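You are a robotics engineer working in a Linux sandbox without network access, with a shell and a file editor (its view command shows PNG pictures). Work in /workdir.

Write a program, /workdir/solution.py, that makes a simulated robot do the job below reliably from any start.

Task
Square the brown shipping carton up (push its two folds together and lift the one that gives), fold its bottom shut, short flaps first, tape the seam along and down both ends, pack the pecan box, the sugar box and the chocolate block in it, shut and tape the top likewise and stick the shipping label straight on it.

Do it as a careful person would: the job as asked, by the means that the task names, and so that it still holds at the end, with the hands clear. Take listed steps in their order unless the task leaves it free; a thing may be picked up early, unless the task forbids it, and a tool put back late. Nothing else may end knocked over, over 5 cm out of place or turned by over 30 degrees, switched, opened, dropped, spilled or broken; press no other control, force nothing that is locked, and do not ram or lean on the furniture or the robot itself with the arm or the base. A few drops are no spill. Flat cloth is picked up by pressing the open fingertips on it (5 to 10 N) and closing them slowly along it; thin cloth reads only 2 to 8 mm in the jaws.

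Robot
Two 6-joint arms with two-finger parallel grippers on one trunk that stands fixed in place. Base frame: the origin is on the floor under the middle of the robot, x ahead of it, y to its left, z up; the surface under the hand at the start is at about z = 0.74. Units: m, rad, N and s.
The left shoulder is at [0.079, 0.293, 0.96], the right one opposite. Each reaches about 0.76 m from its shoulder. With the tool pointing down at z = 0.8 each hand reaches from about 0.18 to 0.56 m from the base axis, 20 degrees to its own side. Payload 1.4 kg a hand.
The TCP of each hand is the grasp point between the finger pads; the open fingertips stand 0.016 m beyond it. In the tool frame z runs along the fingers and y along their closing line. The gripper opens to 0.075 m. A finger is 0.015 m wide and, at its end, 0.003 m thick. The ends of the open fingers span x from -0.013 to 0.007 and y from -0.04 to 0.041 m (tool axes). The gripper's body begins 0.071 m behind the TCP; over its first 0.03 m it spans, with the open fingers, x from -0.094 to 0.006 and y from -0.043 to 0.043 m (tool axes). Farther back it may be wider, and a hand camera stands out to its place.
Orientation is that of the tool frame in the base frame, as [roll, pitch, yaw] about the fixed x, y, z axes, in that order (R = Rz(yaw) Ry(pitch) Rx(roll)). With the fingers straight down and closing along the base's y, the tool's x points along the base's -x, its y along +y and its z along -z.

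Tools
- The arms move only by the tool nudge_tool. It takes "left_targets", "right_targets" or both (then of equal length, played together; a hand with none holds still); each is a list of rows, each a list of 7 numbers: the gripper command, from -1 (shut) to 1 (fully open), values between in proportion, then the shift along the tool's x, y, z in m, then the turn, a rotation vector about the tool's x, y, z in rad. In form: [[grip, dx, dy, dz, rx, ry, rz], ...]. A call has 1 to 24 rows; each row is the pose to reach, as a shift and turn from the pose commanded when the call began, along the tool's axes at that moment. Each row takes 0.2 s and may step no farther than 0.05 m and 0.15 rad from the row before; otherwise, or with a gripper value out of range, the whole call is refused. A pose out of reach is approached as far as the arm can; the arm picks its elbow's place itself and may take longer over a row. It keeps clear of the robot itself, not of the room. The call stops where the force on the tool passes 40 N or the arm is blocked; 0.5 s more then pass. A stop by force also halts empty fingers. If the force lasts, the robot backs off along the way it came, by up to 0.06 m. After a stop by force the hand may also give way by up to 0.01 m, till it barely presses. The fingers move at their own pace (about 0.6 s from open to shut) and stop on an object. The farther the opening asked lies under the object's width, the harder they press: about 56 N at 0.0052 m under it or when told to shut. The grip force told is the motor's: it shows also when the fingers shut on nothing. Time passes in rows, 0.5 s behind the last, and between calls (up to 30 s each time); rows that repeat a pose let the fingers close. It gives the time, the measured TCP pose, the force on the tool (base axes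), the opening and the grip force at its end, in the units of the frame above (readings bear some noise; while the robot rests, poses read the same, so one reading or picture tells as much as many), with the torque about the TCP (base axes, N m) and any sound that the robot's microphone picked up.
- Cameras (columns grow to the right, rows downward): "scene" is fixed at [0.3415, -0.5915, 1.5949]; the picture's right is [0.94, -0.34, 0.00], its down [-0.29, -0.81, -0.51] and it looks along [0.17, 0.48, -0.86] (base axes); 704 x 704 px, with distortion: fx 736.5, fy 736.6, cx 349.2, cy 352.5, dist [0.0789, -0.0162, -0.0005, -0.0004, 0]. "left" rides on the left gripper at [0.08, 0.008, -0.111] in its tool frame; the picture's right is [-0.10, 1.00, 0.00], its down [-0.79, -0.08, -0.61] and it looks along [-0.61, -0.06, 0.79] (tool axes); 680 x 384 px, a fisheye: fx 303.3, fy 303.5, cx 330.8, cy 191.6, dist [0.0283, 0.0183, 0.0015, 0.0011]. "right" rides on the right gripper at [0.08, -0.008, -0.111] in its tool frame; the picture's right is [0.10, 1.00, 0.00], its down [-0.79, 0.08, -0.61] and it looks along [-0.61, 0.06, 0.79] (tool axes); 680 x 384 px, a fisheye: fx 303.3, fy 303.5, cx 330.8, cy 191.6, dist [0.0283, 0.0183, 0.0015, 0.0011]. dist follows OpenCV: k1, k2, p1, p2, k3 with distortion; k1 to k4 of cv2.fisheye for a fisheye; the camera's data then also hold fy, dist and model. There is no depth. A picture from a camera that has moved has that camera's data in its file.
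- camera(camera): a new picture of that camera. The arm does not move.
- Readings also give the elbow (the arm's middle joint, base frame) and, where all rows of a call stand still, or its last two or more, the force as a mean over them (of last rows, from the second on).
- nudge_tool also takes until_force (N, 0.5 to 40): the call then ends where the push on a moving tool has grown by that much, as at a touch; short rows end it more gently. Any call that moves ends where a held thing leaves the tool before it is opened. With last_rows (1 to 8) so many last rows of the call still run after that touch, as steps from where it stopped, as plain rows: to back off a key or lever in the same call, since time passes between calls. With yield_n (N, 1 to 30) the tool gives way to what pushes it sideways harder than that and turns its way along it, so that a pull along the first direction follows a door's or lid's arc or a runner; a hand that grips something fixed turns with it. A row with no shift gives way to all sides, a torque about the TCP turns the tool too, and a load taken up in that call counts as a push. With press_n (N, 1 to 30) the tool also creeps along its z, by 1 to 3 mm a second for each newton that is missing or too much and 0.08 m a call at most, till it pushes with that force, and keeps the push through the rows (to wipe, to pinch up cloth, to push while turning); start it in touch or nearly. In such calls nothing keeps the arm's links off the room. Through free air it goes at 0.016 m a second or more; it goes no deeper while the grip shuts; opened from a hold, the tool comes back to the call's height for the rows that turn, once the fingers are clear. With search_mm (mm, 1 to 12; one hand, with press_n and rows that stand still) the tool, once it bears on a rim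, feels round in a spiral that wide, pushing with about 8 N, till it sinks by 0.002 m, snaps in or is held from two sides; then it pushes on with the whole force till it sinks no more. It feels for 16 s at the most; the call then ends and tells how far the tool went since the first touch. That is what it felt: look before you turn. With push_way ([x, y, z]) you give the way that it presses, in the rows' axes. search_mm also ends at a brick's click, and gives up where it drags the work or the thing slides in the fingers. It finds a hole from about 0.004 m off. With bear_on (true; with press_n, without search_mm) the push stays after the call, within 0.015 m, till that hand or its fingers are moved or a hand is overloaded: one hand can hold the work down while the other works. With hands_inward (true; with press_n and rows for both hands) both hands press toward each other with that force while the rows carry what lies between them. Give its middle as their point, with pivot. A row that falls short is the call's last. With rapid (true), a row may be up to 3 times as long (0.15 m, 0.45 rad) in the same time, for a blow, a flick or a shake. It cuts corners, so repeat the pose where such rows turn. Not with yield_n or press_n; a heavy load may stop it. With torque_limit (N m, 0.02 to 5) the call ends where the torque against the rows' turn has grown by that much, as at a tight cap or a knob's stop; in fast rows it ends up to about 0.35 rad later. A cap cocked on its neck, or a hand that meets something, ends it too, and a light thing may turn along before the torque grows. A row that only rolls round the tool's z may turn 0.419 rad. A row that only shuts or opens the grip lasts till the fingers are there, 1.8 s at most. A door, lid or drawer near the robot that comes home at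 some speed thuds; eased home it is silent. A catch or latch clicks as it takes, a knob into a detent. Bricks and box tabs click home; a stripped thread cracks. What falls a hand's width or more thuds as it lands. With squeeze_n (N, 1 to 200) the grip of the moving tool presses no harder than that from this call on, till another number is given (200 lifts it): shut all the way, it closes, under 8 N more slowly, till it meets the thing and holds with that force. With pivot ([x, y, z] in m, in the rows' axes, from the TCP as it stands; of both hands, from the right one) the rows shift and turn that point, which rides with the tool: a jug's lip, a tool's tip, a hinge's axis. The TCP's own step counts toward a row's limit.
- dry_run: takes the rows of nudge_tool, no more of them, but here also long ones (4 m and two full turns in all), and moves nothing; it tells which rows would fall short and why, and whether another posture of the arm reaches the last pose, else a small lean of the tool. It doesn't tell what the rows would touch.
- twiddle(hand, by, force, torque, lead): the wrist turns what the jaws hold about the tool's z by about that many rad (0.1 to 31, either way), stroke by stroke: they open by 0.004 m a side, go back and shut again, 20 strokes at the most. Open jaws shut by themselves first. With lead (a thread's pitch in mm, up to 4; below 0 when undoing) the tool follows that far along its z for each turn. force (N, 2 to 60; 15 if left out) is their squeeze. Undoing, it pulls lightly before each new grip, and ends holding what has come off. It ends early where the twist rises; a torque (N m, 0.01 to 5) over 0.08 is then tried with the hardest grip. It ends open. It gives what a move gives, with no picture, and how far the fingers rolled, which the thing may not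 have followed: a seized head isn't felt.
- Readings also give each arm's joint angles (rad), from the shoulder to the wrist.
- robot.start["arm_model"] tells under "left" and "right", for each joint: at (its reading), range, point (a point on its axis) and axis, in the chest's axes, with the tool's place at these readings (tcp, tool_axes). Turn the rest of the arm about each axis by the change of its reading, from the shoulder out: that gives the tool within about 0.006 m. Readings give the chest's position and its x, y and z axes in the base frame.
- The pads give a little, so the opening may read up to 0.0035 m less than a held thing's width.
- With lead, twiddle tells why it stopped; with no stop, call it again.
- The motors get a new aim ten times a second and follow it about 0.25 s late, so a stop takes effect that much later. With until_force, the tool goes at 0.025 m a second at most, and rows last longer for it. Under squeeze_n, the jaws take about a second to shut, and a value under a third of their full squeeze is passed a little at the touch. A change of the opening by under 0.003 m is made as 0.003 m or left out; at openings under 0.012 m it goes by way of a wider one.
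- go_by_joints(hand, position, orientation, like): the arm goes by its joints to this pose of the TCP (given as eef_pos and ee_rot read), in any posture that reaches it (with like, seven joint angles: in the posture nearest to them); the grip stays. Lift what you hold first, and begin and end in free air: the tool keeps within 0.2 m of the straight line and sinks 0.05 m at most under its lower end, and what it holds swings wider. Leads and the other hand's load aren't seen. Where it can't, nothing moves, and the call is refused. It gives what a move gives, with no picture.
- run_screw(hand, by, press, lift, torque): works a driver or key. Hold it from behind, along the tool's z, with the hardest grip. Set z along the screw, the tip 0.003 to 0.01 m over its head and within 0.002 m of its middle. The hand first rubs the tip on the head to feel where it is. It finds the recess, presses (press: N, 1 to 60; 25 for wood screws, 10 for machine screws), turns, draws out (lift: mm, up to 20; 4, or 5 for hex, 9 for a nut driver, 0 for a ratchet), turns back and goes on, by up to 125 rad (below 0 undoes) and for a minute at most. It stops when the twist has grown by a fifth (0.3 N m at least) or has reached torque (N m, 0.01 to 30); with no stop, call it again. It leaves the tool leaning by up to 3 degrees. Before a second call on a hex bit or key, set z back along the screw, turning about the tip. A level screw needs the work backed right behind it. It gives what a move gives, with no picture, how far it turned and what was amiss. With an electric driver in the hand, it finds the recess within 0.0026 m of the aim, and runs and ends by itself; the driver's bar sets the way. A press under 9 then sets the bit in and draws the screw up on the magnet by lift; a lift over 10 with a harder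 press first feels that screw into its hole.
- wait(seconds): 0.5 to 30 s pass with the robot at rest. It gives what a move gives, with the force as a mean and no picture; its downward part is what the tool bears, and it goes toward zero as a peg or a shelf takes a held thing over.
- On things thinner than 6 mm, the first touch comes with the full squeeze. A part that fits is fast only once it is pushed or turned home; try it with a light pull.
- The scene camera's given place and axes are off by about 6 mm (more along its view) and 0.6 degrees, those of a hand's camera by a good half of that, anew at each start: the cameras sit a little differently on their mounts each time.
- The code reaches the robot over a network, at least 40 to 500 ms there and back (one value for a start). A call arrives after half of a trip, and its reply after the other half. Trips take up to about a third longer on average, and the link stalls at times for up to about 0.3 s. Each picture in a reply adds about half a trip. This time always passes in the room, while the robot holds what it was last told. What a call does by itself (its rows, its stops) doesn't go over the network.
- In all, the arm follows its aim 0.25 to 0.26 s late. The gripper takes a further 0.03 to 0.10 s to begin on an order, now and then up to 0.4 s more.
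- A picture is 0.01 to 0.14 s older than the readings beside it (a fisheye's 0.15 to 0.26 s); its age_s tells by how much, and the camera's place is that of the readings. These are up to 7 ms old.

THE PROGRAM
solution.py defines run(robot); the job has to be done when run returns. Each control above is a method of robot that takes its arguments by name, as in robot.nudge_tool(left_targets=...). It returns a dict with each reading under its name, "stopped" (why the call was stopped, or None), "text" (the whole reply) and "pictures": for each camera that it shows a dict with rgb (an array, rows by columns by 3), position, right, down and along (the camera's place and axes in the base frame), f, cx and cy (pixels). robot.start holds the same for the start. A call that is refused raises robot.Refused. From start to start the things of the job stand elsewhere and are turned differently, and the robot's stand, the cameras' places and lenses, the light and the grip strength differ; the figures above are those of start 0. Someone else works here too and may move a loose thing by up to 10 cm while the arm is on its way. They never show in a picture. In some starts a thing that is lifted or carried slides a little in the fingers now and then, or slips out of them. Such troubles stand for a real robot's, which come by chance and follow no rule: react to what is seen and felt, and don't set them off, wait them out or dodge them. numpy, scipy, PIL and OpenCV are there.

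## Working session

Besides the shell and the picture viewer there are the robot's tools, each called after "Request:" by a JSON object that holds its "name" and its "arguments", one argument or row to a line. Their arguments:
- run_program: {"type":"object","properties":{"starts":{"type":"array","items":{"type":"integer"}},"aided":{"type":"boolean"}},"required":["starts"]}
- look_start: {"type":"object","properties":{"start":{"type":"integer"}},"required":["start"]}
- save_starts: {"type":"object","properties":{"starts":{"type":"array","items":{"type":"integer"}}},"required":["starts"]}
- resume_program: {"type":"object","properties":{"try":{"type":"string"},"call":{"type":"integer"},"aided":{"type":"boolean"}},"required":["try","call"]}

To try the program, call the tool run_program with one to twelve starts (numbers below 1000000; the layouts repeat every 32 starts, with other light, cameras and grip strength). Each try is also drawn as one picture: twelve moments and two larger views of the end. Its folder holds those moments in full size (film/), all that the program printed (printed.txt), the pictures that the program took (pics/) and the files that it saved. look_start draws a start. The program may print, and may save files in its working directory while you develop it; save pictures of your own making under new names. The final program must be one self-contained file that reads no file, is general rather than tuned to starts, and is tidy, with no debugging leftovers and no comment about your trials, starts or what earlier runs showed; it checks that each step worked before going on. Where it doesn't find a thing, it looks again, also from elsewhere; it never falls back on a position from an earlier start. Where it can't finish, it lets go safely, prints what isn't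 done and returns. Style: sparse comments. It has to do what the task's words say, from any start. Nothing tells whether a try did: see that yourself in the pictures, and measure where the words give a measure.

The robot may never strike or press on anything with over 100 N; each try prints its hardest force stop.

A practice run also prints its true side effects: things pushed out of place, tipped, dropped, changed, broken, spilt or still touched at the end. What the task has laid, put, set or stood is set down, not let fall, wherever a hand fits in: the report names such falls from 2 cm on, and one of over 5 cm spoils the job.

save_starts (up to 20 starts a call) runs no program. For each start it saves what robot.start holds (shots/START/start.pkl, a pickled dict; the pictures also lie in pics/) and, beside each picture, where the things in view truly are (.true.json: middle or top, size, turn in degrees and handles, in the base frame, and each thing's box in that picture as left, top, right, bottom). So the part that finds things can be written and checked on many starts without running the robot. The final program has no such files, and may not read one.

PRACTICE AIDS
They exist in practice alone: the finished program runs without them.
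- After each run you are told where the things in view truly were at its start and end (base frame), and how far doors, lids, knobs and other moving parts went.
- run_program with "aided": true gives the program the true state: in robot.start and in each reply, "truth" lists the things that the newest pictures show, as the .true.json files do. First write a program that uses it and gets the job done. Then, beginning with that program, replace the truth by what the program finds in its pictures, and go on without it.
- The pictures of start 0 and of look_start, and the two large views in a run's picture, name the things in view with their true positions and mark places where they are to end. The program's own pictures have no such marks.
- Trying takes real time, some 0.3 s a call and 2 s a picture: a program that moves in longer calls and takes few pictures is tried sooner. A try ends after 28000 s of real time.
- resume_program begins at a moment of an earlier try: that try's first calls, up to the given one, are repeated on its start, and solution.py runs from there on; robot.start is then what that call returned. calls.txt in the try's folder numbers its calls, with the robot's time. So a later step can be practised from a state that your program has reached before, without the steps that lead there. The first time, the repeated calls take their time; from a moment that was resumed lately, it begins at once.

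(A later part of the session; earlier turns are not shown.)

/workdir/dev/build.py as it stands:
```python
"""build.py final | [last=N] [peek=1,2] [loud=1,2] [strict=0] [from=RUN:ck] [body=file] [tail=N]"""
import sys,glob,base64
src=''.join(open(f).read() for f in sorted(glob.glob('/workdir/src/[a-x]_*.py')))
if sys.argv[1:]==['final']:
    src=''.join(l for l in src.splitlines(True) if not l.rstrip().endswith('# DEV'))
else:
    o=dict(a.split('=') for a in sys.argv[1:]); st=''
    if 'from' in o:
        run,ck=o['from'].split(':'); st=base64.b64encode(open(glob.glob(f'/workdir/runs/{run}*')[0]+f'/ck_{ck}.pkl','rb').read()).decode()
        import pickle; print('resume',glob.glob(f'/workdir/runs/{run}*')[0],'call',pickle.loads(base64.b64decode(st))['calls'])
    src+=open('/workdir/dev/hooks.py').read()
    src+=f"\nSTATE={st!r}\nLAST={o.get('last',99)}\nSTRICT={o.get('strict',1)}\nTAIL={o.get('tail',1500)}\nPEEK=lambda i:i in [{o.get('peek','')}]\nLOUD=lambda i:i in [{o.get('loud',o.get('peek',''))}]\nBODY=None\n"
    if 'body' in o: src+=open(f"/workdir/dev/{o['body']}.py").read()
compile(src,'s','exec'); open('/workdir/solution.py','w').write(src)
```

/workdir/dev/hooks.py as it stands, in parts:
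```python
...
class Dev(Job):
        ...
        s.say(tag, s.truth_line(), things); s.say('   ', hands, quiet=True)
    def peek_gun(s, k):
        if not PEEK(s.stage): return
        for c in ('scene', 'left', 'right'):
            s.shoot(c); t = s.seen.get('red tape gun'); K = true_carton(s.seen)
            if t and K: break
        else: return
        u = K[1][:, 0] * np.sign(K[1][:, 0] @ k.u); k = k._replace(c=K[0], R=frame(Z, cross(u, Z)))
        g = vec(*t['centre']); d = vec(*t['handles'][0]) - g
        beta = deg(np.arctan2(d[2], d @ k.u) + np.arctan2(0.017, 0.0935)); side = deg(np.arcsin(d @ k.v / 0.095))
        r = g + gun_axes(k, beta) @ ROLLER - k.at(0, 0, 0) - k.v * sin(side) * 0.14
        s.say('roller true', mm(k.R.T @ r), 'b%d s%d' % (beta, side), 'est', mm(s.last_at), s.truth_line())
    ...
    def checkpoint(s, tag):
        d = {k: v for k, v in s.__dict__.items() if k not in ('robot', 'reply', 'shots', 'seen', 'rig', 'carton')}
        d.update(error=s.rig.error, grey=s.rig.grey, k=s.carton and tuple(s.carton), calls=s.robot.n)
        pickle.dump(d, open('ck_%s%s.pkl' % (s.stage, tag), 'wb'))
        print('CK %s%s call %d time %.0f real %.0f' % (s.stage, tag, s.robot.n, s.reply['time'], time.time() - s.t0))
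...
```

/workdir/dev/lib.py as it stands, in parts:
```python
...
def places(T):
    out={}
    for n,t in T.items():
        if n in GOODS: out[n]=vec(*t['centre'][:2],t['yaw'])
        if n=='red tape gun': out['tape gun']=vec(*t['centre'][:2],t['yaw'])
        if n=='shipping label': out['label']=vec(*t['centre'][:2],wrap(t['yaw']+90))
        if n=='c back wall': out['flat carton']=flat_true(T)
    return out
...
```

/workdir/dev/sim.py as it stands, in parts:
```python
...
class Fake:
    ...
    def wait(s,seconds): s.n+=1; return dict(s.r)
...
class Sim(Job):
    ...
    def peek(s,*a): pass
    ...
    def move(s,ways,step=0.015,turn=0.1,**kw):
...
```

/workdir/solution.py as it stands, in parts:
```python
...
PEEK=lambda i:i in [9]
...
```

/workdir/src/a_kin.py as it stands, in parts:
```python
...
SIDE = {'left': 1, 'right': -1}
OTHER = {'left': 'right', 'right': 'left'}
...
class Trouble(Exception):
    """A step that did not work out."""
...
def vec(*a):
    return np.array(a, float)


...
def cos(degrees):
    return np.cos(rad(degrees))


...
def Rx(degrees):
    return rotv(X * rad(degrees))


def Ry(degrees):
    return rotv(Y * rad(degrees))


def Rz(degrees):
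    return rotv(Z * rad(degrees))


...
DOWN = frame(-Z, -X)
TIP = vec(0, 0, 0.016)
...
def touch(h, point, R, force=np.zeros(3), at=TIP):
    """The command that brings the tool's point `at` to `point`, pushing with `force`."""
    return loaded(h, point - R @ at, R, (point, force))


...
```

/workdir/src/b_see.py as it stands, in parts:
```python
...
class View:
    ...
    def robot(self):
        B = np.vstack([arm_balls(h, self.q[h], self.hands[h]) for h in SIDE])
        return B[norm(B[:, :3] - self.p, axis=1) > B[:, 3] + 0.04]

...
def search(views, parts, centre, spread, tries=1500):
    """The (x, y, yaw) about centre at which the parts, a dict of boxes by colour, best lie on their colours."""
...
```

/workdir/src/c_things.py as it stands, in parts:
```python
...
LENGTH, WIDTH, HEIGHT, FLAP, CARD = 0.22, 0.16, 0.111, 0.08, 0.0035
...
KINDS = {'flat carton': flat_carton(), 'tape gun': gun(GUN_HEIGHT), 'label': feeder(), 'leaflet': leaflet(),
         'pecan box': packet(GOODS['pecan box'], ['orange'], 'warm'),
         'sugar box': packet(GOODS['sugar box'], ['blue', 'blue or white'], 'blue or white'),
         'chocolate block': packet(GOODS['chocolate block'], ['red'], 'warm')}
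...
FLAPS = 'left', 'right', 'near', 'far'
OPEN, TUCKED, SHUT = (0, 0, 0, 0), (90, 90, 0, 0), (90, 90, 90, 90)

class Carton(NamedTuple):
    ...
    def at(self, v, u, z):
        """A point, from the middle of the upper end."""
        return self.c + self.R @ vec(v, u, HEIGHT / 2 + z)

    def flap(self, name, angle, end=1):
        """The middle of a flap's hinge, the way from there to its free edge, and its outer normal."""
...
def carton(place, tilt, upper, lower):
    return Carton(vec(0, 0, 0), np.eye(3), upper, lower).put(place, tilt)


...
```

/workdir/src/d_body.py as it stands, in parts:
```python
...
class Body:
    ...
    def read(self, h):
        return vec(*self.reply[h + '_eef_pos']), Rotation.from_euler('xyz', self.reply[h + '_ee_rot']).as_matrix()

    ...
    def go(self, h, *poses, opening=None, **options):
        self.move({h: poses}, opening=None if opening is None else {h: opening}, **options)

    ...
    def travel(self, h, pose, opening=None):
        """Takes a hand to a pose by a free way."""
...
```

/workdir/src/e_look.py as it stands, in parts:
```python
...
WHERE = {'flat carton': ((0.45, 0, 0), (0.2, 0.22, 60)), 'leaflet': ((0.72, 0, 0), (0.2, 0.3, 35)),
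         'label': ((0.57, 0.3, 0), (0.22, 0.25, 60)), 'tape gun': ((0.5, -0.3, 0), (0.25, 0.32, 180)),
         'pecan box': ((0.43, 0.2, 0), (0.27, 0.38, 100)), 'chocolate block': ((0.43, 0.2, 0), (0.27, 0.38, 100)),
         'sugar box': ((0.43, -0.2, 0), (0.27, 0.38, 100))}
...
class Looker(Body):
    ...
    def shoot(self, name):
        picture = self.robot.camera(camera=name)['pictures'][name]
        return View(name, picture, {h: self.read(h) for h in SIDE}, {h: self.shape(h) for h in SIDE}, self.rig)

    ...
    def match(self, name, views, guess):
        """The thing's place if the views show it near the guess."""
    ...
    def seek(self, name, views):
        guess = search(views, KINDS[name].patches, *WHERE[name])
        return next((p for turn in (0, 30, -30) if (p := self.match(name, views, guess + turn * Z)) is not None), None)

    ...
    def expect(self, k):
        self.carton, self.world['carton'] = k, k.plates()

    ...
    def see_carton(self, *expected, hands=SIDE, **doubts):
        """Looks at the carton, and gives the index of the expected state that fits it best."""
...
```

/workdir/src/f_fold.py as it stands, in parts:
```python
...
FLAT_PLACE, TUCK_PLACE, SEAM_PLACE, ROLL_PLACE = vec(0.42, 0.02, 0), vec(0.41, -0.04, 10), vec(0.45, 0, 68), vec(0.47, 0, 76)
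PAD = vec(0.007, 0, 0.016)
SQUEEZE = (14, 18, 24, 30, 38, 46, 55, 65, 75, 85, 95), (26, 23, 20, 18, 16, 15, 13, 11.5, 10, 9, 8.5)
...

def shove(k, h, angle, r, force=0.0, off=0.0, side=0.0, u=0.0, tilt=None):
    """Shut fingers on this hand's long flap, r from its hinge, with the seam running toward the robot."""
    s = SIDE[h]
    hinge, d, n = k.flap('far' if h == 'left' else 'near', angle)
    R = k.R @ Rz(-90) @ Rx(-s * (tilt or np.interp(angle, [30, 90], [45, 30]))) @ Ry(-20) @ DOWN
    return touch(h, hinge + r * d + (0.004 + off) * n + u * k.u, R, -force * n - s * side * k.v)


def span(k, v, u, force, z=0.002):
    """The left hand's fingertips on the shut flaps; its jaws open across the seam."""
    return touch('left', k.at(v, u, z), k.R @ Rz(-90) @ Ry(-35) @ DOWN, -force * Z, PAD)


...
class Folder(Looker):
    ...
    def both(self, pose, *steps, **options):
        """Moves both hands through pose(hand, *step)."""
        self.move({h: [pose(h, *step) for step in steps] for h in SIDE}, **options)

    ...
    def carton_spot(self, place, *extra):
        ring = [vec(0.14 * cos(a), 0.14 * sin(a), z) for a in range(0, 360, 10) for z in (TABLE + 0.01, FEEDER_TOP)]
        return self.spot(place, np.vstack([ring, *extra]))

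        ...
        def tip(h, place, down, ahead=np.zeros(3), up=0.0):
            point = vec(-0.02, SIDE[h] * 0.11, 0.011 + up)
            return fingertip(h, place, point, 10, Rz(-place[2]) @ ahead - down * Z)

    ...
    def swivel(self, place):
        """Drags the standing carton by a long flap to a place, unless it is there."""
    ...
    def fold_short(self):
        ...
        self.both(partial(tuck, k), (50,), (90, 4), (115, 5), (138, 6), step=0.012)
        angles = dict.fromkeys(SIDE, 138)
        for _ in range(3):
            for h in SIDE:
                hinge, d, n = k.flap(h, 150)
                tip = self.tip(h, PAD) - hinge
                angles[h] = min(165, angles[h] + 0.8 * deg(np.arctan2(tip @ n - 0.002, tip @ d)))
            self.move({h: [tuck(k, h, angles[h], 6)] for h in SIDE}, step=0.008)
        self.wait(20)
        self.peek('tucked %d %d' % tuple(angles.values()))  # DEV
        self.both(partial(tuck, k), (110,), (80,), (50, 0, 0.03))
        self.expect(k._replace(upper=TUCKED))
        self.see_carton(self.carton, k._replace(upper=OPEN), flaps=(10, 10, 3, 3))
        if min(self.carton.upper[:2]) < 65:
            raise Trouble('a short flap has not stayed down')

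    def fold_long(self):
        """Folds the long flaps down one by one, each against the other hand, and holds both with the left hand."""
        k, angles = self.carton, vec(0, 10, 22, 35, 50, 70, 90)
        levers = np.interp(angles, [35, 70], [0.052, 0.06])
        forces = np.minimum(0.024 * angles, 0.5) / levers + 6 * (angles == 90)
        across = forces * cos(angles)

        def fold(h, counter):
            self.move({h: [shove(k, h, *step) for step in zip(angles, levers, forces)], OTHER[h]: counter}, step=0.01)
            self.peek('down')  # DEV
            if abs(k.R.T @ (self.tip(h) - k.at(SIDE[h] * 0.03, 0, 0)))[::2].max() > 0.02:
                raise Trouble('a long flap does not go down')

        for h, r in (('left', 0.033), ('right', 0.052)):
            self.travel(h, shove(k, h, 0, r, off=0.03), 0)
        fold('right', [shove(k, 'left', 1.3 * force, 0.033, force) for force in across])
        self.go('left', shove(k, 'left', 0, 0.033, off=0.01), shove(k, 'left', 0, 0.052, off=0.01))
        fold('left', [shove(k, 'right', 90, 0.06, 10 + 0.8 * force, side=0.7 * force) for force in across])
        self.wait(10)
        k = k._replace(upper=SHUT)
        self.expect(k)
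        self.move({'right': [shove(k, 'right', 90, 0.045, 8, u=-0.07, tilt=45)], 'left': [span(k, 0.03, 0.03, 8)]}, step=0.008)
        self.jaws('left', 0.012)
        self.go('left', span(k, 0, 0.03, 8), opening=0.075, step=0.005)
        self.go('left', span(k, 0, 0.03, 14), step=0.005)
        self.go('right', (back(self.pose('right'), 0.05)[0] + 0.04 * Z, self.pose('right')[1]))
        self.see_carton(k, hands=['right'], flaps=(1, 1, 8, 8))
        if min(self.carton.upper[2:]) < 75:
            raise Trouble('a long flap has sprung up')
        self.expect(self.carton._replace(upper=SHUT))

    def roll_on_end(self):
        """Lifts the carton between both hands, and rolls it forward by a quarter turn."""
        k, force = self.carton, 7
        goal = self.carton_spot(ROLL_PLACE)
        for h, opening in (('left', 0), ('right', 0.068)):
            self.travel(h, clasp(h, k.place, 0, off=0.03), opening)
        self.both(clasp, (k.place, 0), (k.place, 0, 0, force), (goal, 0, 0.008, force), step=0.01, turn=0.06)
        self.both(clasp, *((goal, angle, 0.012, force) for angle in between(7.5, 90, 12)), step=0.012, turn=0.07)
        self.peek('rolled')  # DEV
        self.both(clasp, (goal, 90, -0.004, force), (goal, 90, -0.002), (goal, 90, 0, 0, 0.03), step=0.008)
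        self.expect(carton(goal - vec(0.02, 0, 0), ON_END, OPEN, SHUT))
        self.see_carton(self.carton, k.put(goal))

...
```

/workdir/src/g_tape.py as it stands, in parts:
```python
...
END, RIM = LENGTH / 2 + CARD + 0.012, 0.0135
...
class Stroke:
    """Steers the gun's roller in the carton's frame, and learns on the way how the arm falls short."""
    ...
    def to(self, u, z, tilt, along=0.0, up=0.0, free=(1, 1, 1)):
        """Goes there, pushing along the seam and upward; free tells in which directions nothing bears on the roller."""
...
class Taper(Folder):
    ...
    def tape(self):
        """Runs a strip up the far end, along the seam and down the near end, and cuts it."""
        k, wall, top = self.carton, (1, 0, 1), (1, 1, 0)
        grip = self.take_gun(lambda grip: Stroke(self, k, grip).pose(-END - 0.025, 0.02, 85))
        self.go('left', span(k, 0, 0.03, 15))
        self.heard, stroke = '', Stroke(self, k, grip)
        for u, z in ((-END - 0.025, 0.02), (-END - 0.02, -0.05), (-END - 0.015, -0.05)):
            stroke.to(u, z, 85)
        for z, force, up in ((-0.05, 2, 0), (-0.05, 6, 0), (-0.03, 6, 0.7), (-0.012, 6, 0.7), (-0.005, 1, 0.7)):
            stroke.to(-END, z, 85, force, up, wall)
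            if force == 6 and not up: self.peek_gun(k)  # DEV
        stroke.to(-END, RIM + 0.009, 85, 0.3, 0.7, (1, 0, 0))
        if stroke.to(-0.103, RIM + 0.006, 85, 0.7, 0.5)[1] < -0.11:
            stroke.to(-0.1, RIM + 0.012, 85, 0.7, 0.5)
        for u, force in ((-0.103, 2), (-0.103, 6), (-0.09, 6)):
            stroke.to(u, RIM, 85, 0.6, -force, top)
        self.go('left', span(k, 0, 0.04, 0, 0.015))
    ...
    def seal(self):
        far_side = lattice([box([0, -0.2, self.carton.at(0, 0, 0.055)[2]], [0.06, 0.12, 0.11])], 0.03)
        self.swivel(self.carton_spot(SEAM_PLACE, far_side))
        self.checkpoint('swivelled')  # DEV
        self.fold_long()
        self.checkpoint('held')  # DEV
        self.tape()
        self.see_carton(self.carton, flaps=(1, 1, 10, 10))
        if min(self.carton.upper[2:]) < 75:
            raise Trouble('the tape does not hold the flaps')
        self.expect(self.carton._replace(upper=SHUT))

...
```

```bash
cd /workdir; python3 - <<'E'
p='src/f_fold.py'; s=open(p).read()
a=s.index("    def fold_long(self"); b=s.index("    def roll_on_end")
s=s[:a]+'''    def fold_long(self):
        """Folds the long flaps down one by one, each against the other hand, and lets them spring half open."""
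        k, angles = self.carton, vec(0, 10, 22, 35, 50, 70, 90)
        levers = np.interp(angles, [35, 70], [0.052, 0.06])
        forces = np.minimum(0.024 * angles, 0.5) / levers + 4 * (angles == 90)
        across = forces * cos(angles)

        def fold(h, counter):
            self.move({h: [shove(k, h, *step) for step in zip(angles, levers, forces)], OTHER[h]: counter}, step=0.01)
            self.peek('down')  # DEV
            if abs(k.R.T @ (self.tip(h) - k.at(SIDE[h] * 0.03, 0, 0)))[::2].max() > 0.02:
                raise Trouble('a long flap does not go down')

        self.travel('left', astride(k, off=0.02, up=0.045), ASTRIDE)
        self.go('left', astride(k, off=0.02, up=0.02), astride(k, off=0.01))
        self.travel('right', shove(k, 'right', 0, 0.052, off=0.03), 0)
        self.peek('astride')  # DEV
        fold('right', [astride(k, force) for force in across])
        self.go('left', astride(k, off=0.02), astride(k, off=0.02, up=0.045))
        self.expect(k._replace(upper=(90, 90, 90, 0)))
        self.travel('left', shove(k, 'left', 0, 0.052, off=0.03), 0)
        fold('left', [shove(k, 'right', 90, 0.06, 10 + 0.8 * force, side=0.7 * force) for force in across])
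        self.wait(12)
        self.both(partial(shove, k), (70, 0.06), (45, 0.06, 0, 0.015))
        self.expect(k._replace(upper=AJAR))
        self.see_carton(self.carton, k, flaps=(1, 1, 10, 10))

'''+s[b:]
a=s.index("def shove("); b=s.index("def span(")
s=s[:a]+'''def shove(k, h, angle, r, force=0.0, off=0.0, side=0.0, u=0.065, tilt=None):
    """Shut fingers on this hand's long flap, r from its hinge, with the seam running toward the robot."""
    s = SIDE[h]
    hinge, d, n = k.flap('far' if h == 'left' else 'near', angle)
    R = k.R @ Rz(-90) @ Rx(-s * (tilt or np.interp(angle, [30, 90], [45, 30]))) @ Ry(-20) @ DOWN
    return touch(h, hinge + r * d + (0.004 + off) * n + u * k.u, R, -force * n - s * side * k.v)


def astride(k, force=0.0, off=0.0, up=0.0):
    """The left fingers on both sides of their long flap: one backs it, the other holds the near short flap down."""
    point = k.at(WIDTH / 2 + CARD + off, 0.073 + 1.6 * max(0, up - 0.01), up - 0.002)
    return touch('left', point, k.R @ Rz(-90) @ Rx(-5) @ Ry(-45) @ DOWN, -force * k.v, TIP + ASTRIDE / 2 * Y)


'''+s[b:]
s=s.replace("PAD = vec(0.007, 0, 0.016)","PAD, ASTRIDE = vec(0.007, 0, 0.016), 0.045")
open(p,'w').write(s)
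p='src/c_things.py'; s=open(p).read()
s=s.replace("OPEN, TUCKED, SHUT = (0, 0, 0, 0), (90, 90, 0, 0), (90, 90, 90, 90)","OPEN, TUCKED, AJAR, SHUT = (0, 0, 0, 0), (90, 90, 0, 0), (90, 90, 55, 55), (90, 90, 90, 90)")
open(p,'w').write(s)
p='src/g_tape.py'; s=open(p).read()
s=s.replace("""        self.go('left', span(k, 0, 0.03, 15))
        self.heard, stroke = '', Stroke(self, k, grip)
        for u, z in ((-END - 0.025, 0.02), (-END - 0.02, -0.05), (-END - 0.015, -0.05)):
            stroke.to(u, z, 85)
""","""        self.travel('left', span(k, 0, 0.03, 0, 0.065), 0.075)
        self.go('left', span(k, 0, 0.03, 0, 0.03), span(k, 0, 0.03, 15), step=0.008)
        self.peek('spanned')  # DEV
        self.expect(k._replace(upper=SHUT))
        self.heard, stroke = '', Stroke(self, k, grip)
        for u, z in ((-END - 0.025, 0.02), (-END - 0.02, -0.05), (-END - 0.015, -0.05)):
            stroke.to(u, z, 85)
            self.peek_gun(k, 'left')  # DEV
""")
s=s.replace("""        self.swivel(self.carton_spot(SEAM_PLACE, far_side))
        self.checkpoint('swivelled')  # DEV
        self.fold_long()
""","""        if min(self.carton.upper[2:]) < 40:
            self.swivel(self.carton_spot(SEAM_PLACE, far_side))
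            self.checkpoint('swivelled')  # DEV
            self.fold_long()
""")
open(p,'w').write(s)
p='src/e_look.py'; s=open(p).read()
s=s.replace("""        guess = search(views, KINDS[name].patches, *WHERE[name])
""","""        if name in self.places and (place := self.match(name, views, self.places[name])) is not None:
            return place
        guess = search(views, KINDS[name].patches, *WHERE[name])
""")
open(p,'w').write(s)
p='dev/hooks.py'; s=open(p).read()
s=s.replace("""    def peek_gun(s, k):
        if not PEEK(s.stage): return
""","""    def peek_gun(s, k, cam=None):
        if not PEEK(s.stage): return
        if cam: s.shoot(cam)
""")
open(p,'w').write(s)
E
sed -i 's/^        self.wait(20)/        self.wait(15)/' src/f_fold.py
python3 dev/sim.py 27 2 26 0 loud=1 | grep "^[0-9]"; python3 dev/build.py last=11 peek=10,11 tail=1900 from=071_start27:10swivelled
```

```text
27 calls 81 rows 472 pics 18 3s  FAIL[4] a long flap does not go down @seal:220 fold_long:306 fold:300
2 calls 81 rows 490 pics 18 3s [1]drag_flat:153 r trunk -16 FAIL[4] a long flap does not go down @seal:220 fold_long:306 fold:300
26 calls 81 rows 480 pics 18 3s  FAIL[4] a long flap does not go down @seal:220 fold_long:306 fold:300
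0 calls 81 rows 496 pics 18 3s  FAIL[4] a long flap does not go down @seal:220 fold_long:306 fold:300
resume /workdir/runs/071_start27 call 395
```

```bash
cd /workdir; ls; wc -l src/*.py dev/*.py; cat src/x_job.py
```

```text
dev
pics
runs
shots
solution.py
src
start0
   217 src/a_kin.py
   274 src/b_see.py
   136 src/c_things.py
   186 src/d_body.py
   138 src/e_look.py
   352 src/f_fold.py
   239 src/g_tape.py
   111 src/h_pack.py
    47 src/x_job.py
    70 dev/aid.py
    14 dev/b1.py
   160 dev/box.py
    14 dev/build.py
    51 dev/cam.py
    27 dev/e1.py
    50 dev/e10.py
    42 dev/e11.py
    36 dev/e12.py
    19 dev/e13.py
    47 dev/e14.py
    50 dev/e15.py
    57 dev/e16.py
    13 dev/e17.py
    22 dev/e18.py
    14 dev/e19.py
    19 dev/e2.py
    22 dev/e20.py
    17 dev/e21.py
    20 dev/e22.py
    23 dev/e23.py
    17 dev/e24.py
    54 dev/e25.py
    31 dev/e26.py
    84 dev/e27.py
    13 dev/e28.py
    35 dev/e3.py
    15 dev/e4.py
    38 dev/e5.py
    37 dev/e6.py
    59 dev/e7.py
     3 dev/e8.py
    26 dev/e9.py
    36 dev/fake.py
     9 dev/gz.py
   119 dev/hooks.py
    80 dev/kin.py
    51 dev/lib.py
    16 dev/lib0.py
     8 dev/mk.py
    22 dev/mont.py
   105 dev/mot.py
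    28 dev/off.py
    10 dev/pic.py
    19 dev/pk.py
   102 dev/plan.py
    79 dev/sim.py
    33 dev/tp.py
  3616 total
# ---------------------------------------------------------------- the job

class Job(Packer):

    def survey(self):
        self.calibrate()
        self.home = self.places['tape gun']
        self.nearest = min(self.places[name][0] for name in GOODS)

    def steps(self):
        return [('find the things', self.survey),
                ('square the carton up', self.square),
                ('stand it bottom up', self.stand_up),
                ("fold the bottom's short flaps", self.fold_short),
                ('shut and tape the bottom', self.seal),
                ('turn the carton over', self.turn_over),
                *((f'pack the {name}', partial(self.pack, name)) for name in GOODS),
                ("fold the top's short flaps", self.fold_short),
                ('shut and tape the top', self.seal),
                ('put the tape gun back', self.return_gun)]

    def let_go(self):
        for h in SIDE:
            with suppress(Trouble):
                self.load[h] = EMPTY
                self.withdraw(h, 0.06, max(self.opening[h], self.width(h) + 0.015) if self.width(h) > 0.001 else 0)

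    def work(self):
        steps = self.steps()
        for i, (name, step) in enumerate(steps):
            if self.skip(i): continue  # DEV
            for attempt in range(3):
                try:
                    step()
                    break
                except Trouble as trouble:
                    print(f'{name}: {trouble}')
                    self.failed(name, trouble)  # DEV
                    self.let_go()
            else:
                print('Not done:', '; '.join(name for name, _ in steps[i:]))
                return


def run(robot):
    return develop(robot)  # DEV
    Job(robot).work()
```

Request:
{"name": "resume_program", "arguments": {
  "try": "071_start27",
  "call": 395,
  "aided": true
}}

```text
start 27: the program ran to its end; ended at 702 s after 9 calls; force stops 0; side effects: kit carton is still touched; kit carton back is still touched; kit carton back top is still touched; kit carton right top is still touched; kit carton front top is still touched; picture: runs/073_start27/film.png
truly, at the start (base frame, m): brown shipping carton middle [0.425, 0.1, 0.742], turned -90.0 degrees; pecan box middle [0.436, 0.316, 0.762], turned 87.0 degrees; brown shipping carton inside top [0.375, 0.1, 0.823], turned -90.0 degrees; sugar box middle [0.275, -0.273, 0.762], turned 75.0 degrees; chocolate block middle [0.29, 0.36, 0.753], turned -92.0 degrees; shipping label middle [0.518, 0.31, 0.815], turned -90.0 degrees; brown shipping carton back bottom flap middle [0.329, -0.06, 0.751], turned to 0.0 degrees (shut 90.0, open 0.0); brown shipping carton right bottom flap middle [0.333, -0.09, 0.745], turned to -0.0 degrees (shut 90.0, open 0.0); brown shipping carton left bottom flap middle [0.333, 0.13, 0.748], turned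 to 0.0 degrees (shut 90.0, open 0.0); brown shipping carton back wall middle [0.425, -0.06, 0.751], turned to 178.0 degrees (shut 90.0, open 0.0); brown shipping carton front bottom flap middle [0.329, 0.1, 0.742], turned to 0.0 degrees (shut 90.0, open 0.0); brown shipping carton left wall middle [0.425, 0.13, 0.748], turned to 2.0 degrees (shut 90.0, open 0.0); label feeder middle [0.544, 0.31, 0.777], turned -90.0 degrees; brown shipping carton right wall middle [0.425, -0.09, 0.745], turned to 2.0 degrees (shut 90.0, open 0.0); brown shipping carton left top flap middle [0.517, 0.13, 0.748], turned to 0.0 degrees (shut 90.0, open 0.0); brown shipping carton back top flap middle [0.521, -0.06, 0.751], turned to 0.0 degrees (shut 90.0, open 0.0)
truly, at the end (base frame, m): brown shipping carton middle [0.422, -0.056, 0.797], turned 157.0 degrees; pecan box middle [0.463, 0.067, 0.77], turned -28.0 degrees; shipping label middle [0.518, 0.31, 0.815], turned -90.0 degrees; brown shipping carton right top flap middle [0.388, 0.046, 0.853], turned to 84.9 degrees (shut 90.0, open 0.0); brown shipping carton front top flap middle [0.422, -0.055, 0.894], turned to 2.5 degrees (shut 90.0, open 0.0); brown shipping carton right wall middle [0.351, 0.063, 0.797], turned to 90.6 degrees (shut 90.0, open 0.0); brown shipping carton back top flap middle [0.487, 0.094, 0.894], turned to -0.2 degrees (shut 90.0, open 0.0); brown shipping carton back wall middle [0.487, 0.094, 0.797], turned to 89.4 degrees (shut 90.0, open 0.0); brown shipping carton front bottom flap middle [0.437, -0.019, 0.742], turned to 90.0 degrees (shut 90.0, open 0.0); brown shipping carton left top flap middle [0.52, -0.009, 0.848], turned to 91.1 degrees (shut 90.0, open 0.0); brown shipping carton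 left bottom flap middle [0.52, -0.008, 0.745], turned to 89.7 degrees (shut 90.0, open 0.0); brown shipping carton left wall middle [0.557, -0.025, 0.797], turned to 90.6 degrees (shut 90.0, open 0.0); label feeder middle [0.544, 0.31, 0.777], turned -90.0 degrees; red tape gun middle [0.522, -0.335, 0.769], turned 76.0 degrees; leaflet middle [0.784, 0.0, 0.873], turned -90.0 degrees
truly, parts that move: brown shipping carton back bottom flap turns from 90 (shut) to 0 (open) degrees: 0 at the start, 0 to 0 on the way, 0 at the end; brown shipping carton right bottom flap turns from 90 (shut) to 0 (open) degrees: -0 at the start, -0 to -0 on the way, -0 at the end; brown shipping carton left bottom flap turns from 90 (shut) to 0 (open) degrees: 0 at the start, 0 to 89.8 on the way, 89.7 at the end; brown shipping carton back wall turns from 90 (shut) to 0 (open) degrees: 178 at the start, 87.8 to 178 on the way, 89.4 at the end; brown shipping carton front bottom flap turns from 90 (shut) to 0 (open) degrees: 0 at the start, 0 to 90 on the way, 90 at the end; brown shipping carton left wall turns from 90 (shut) to 0 (open) degrees: 2 at the start, 2 to 92.2 on the way, 90.6 at the end; brown shipping carton right wall turns from 90 (shut) to 0 (open) degrees: 2 at the start, 2 to 92.2 on the way, 90.6 at the end; brown shipping carton left top flap turns from 90 (shut) to 0 (open) degrees: 0 at the start, -0.8 to 150 on the way, 91.1 at the end
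                                                                                                                                                                                                                                                                                                                                                                                                                                                                                                                                                                                                                                                                                                                                                                                                                                                                                                                                                                                                                                                                                                                                                                                                                                                                                                                                                                                                                                                                                                                                                                                                                                                                                                                                                                                                                                                                                                                                                                                                                                                                                                                                                                                                                                                                                                                                                                                                           
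[10]
astride c(447 6 797) y67 th92 lb90 lt91 rt82 
down c(454 19 797) y67 th90 fb90 lb90 lt91 rt85 
FAIL shut and tape the top: a long flap does not go down
calls 404 time 701 real 28
```

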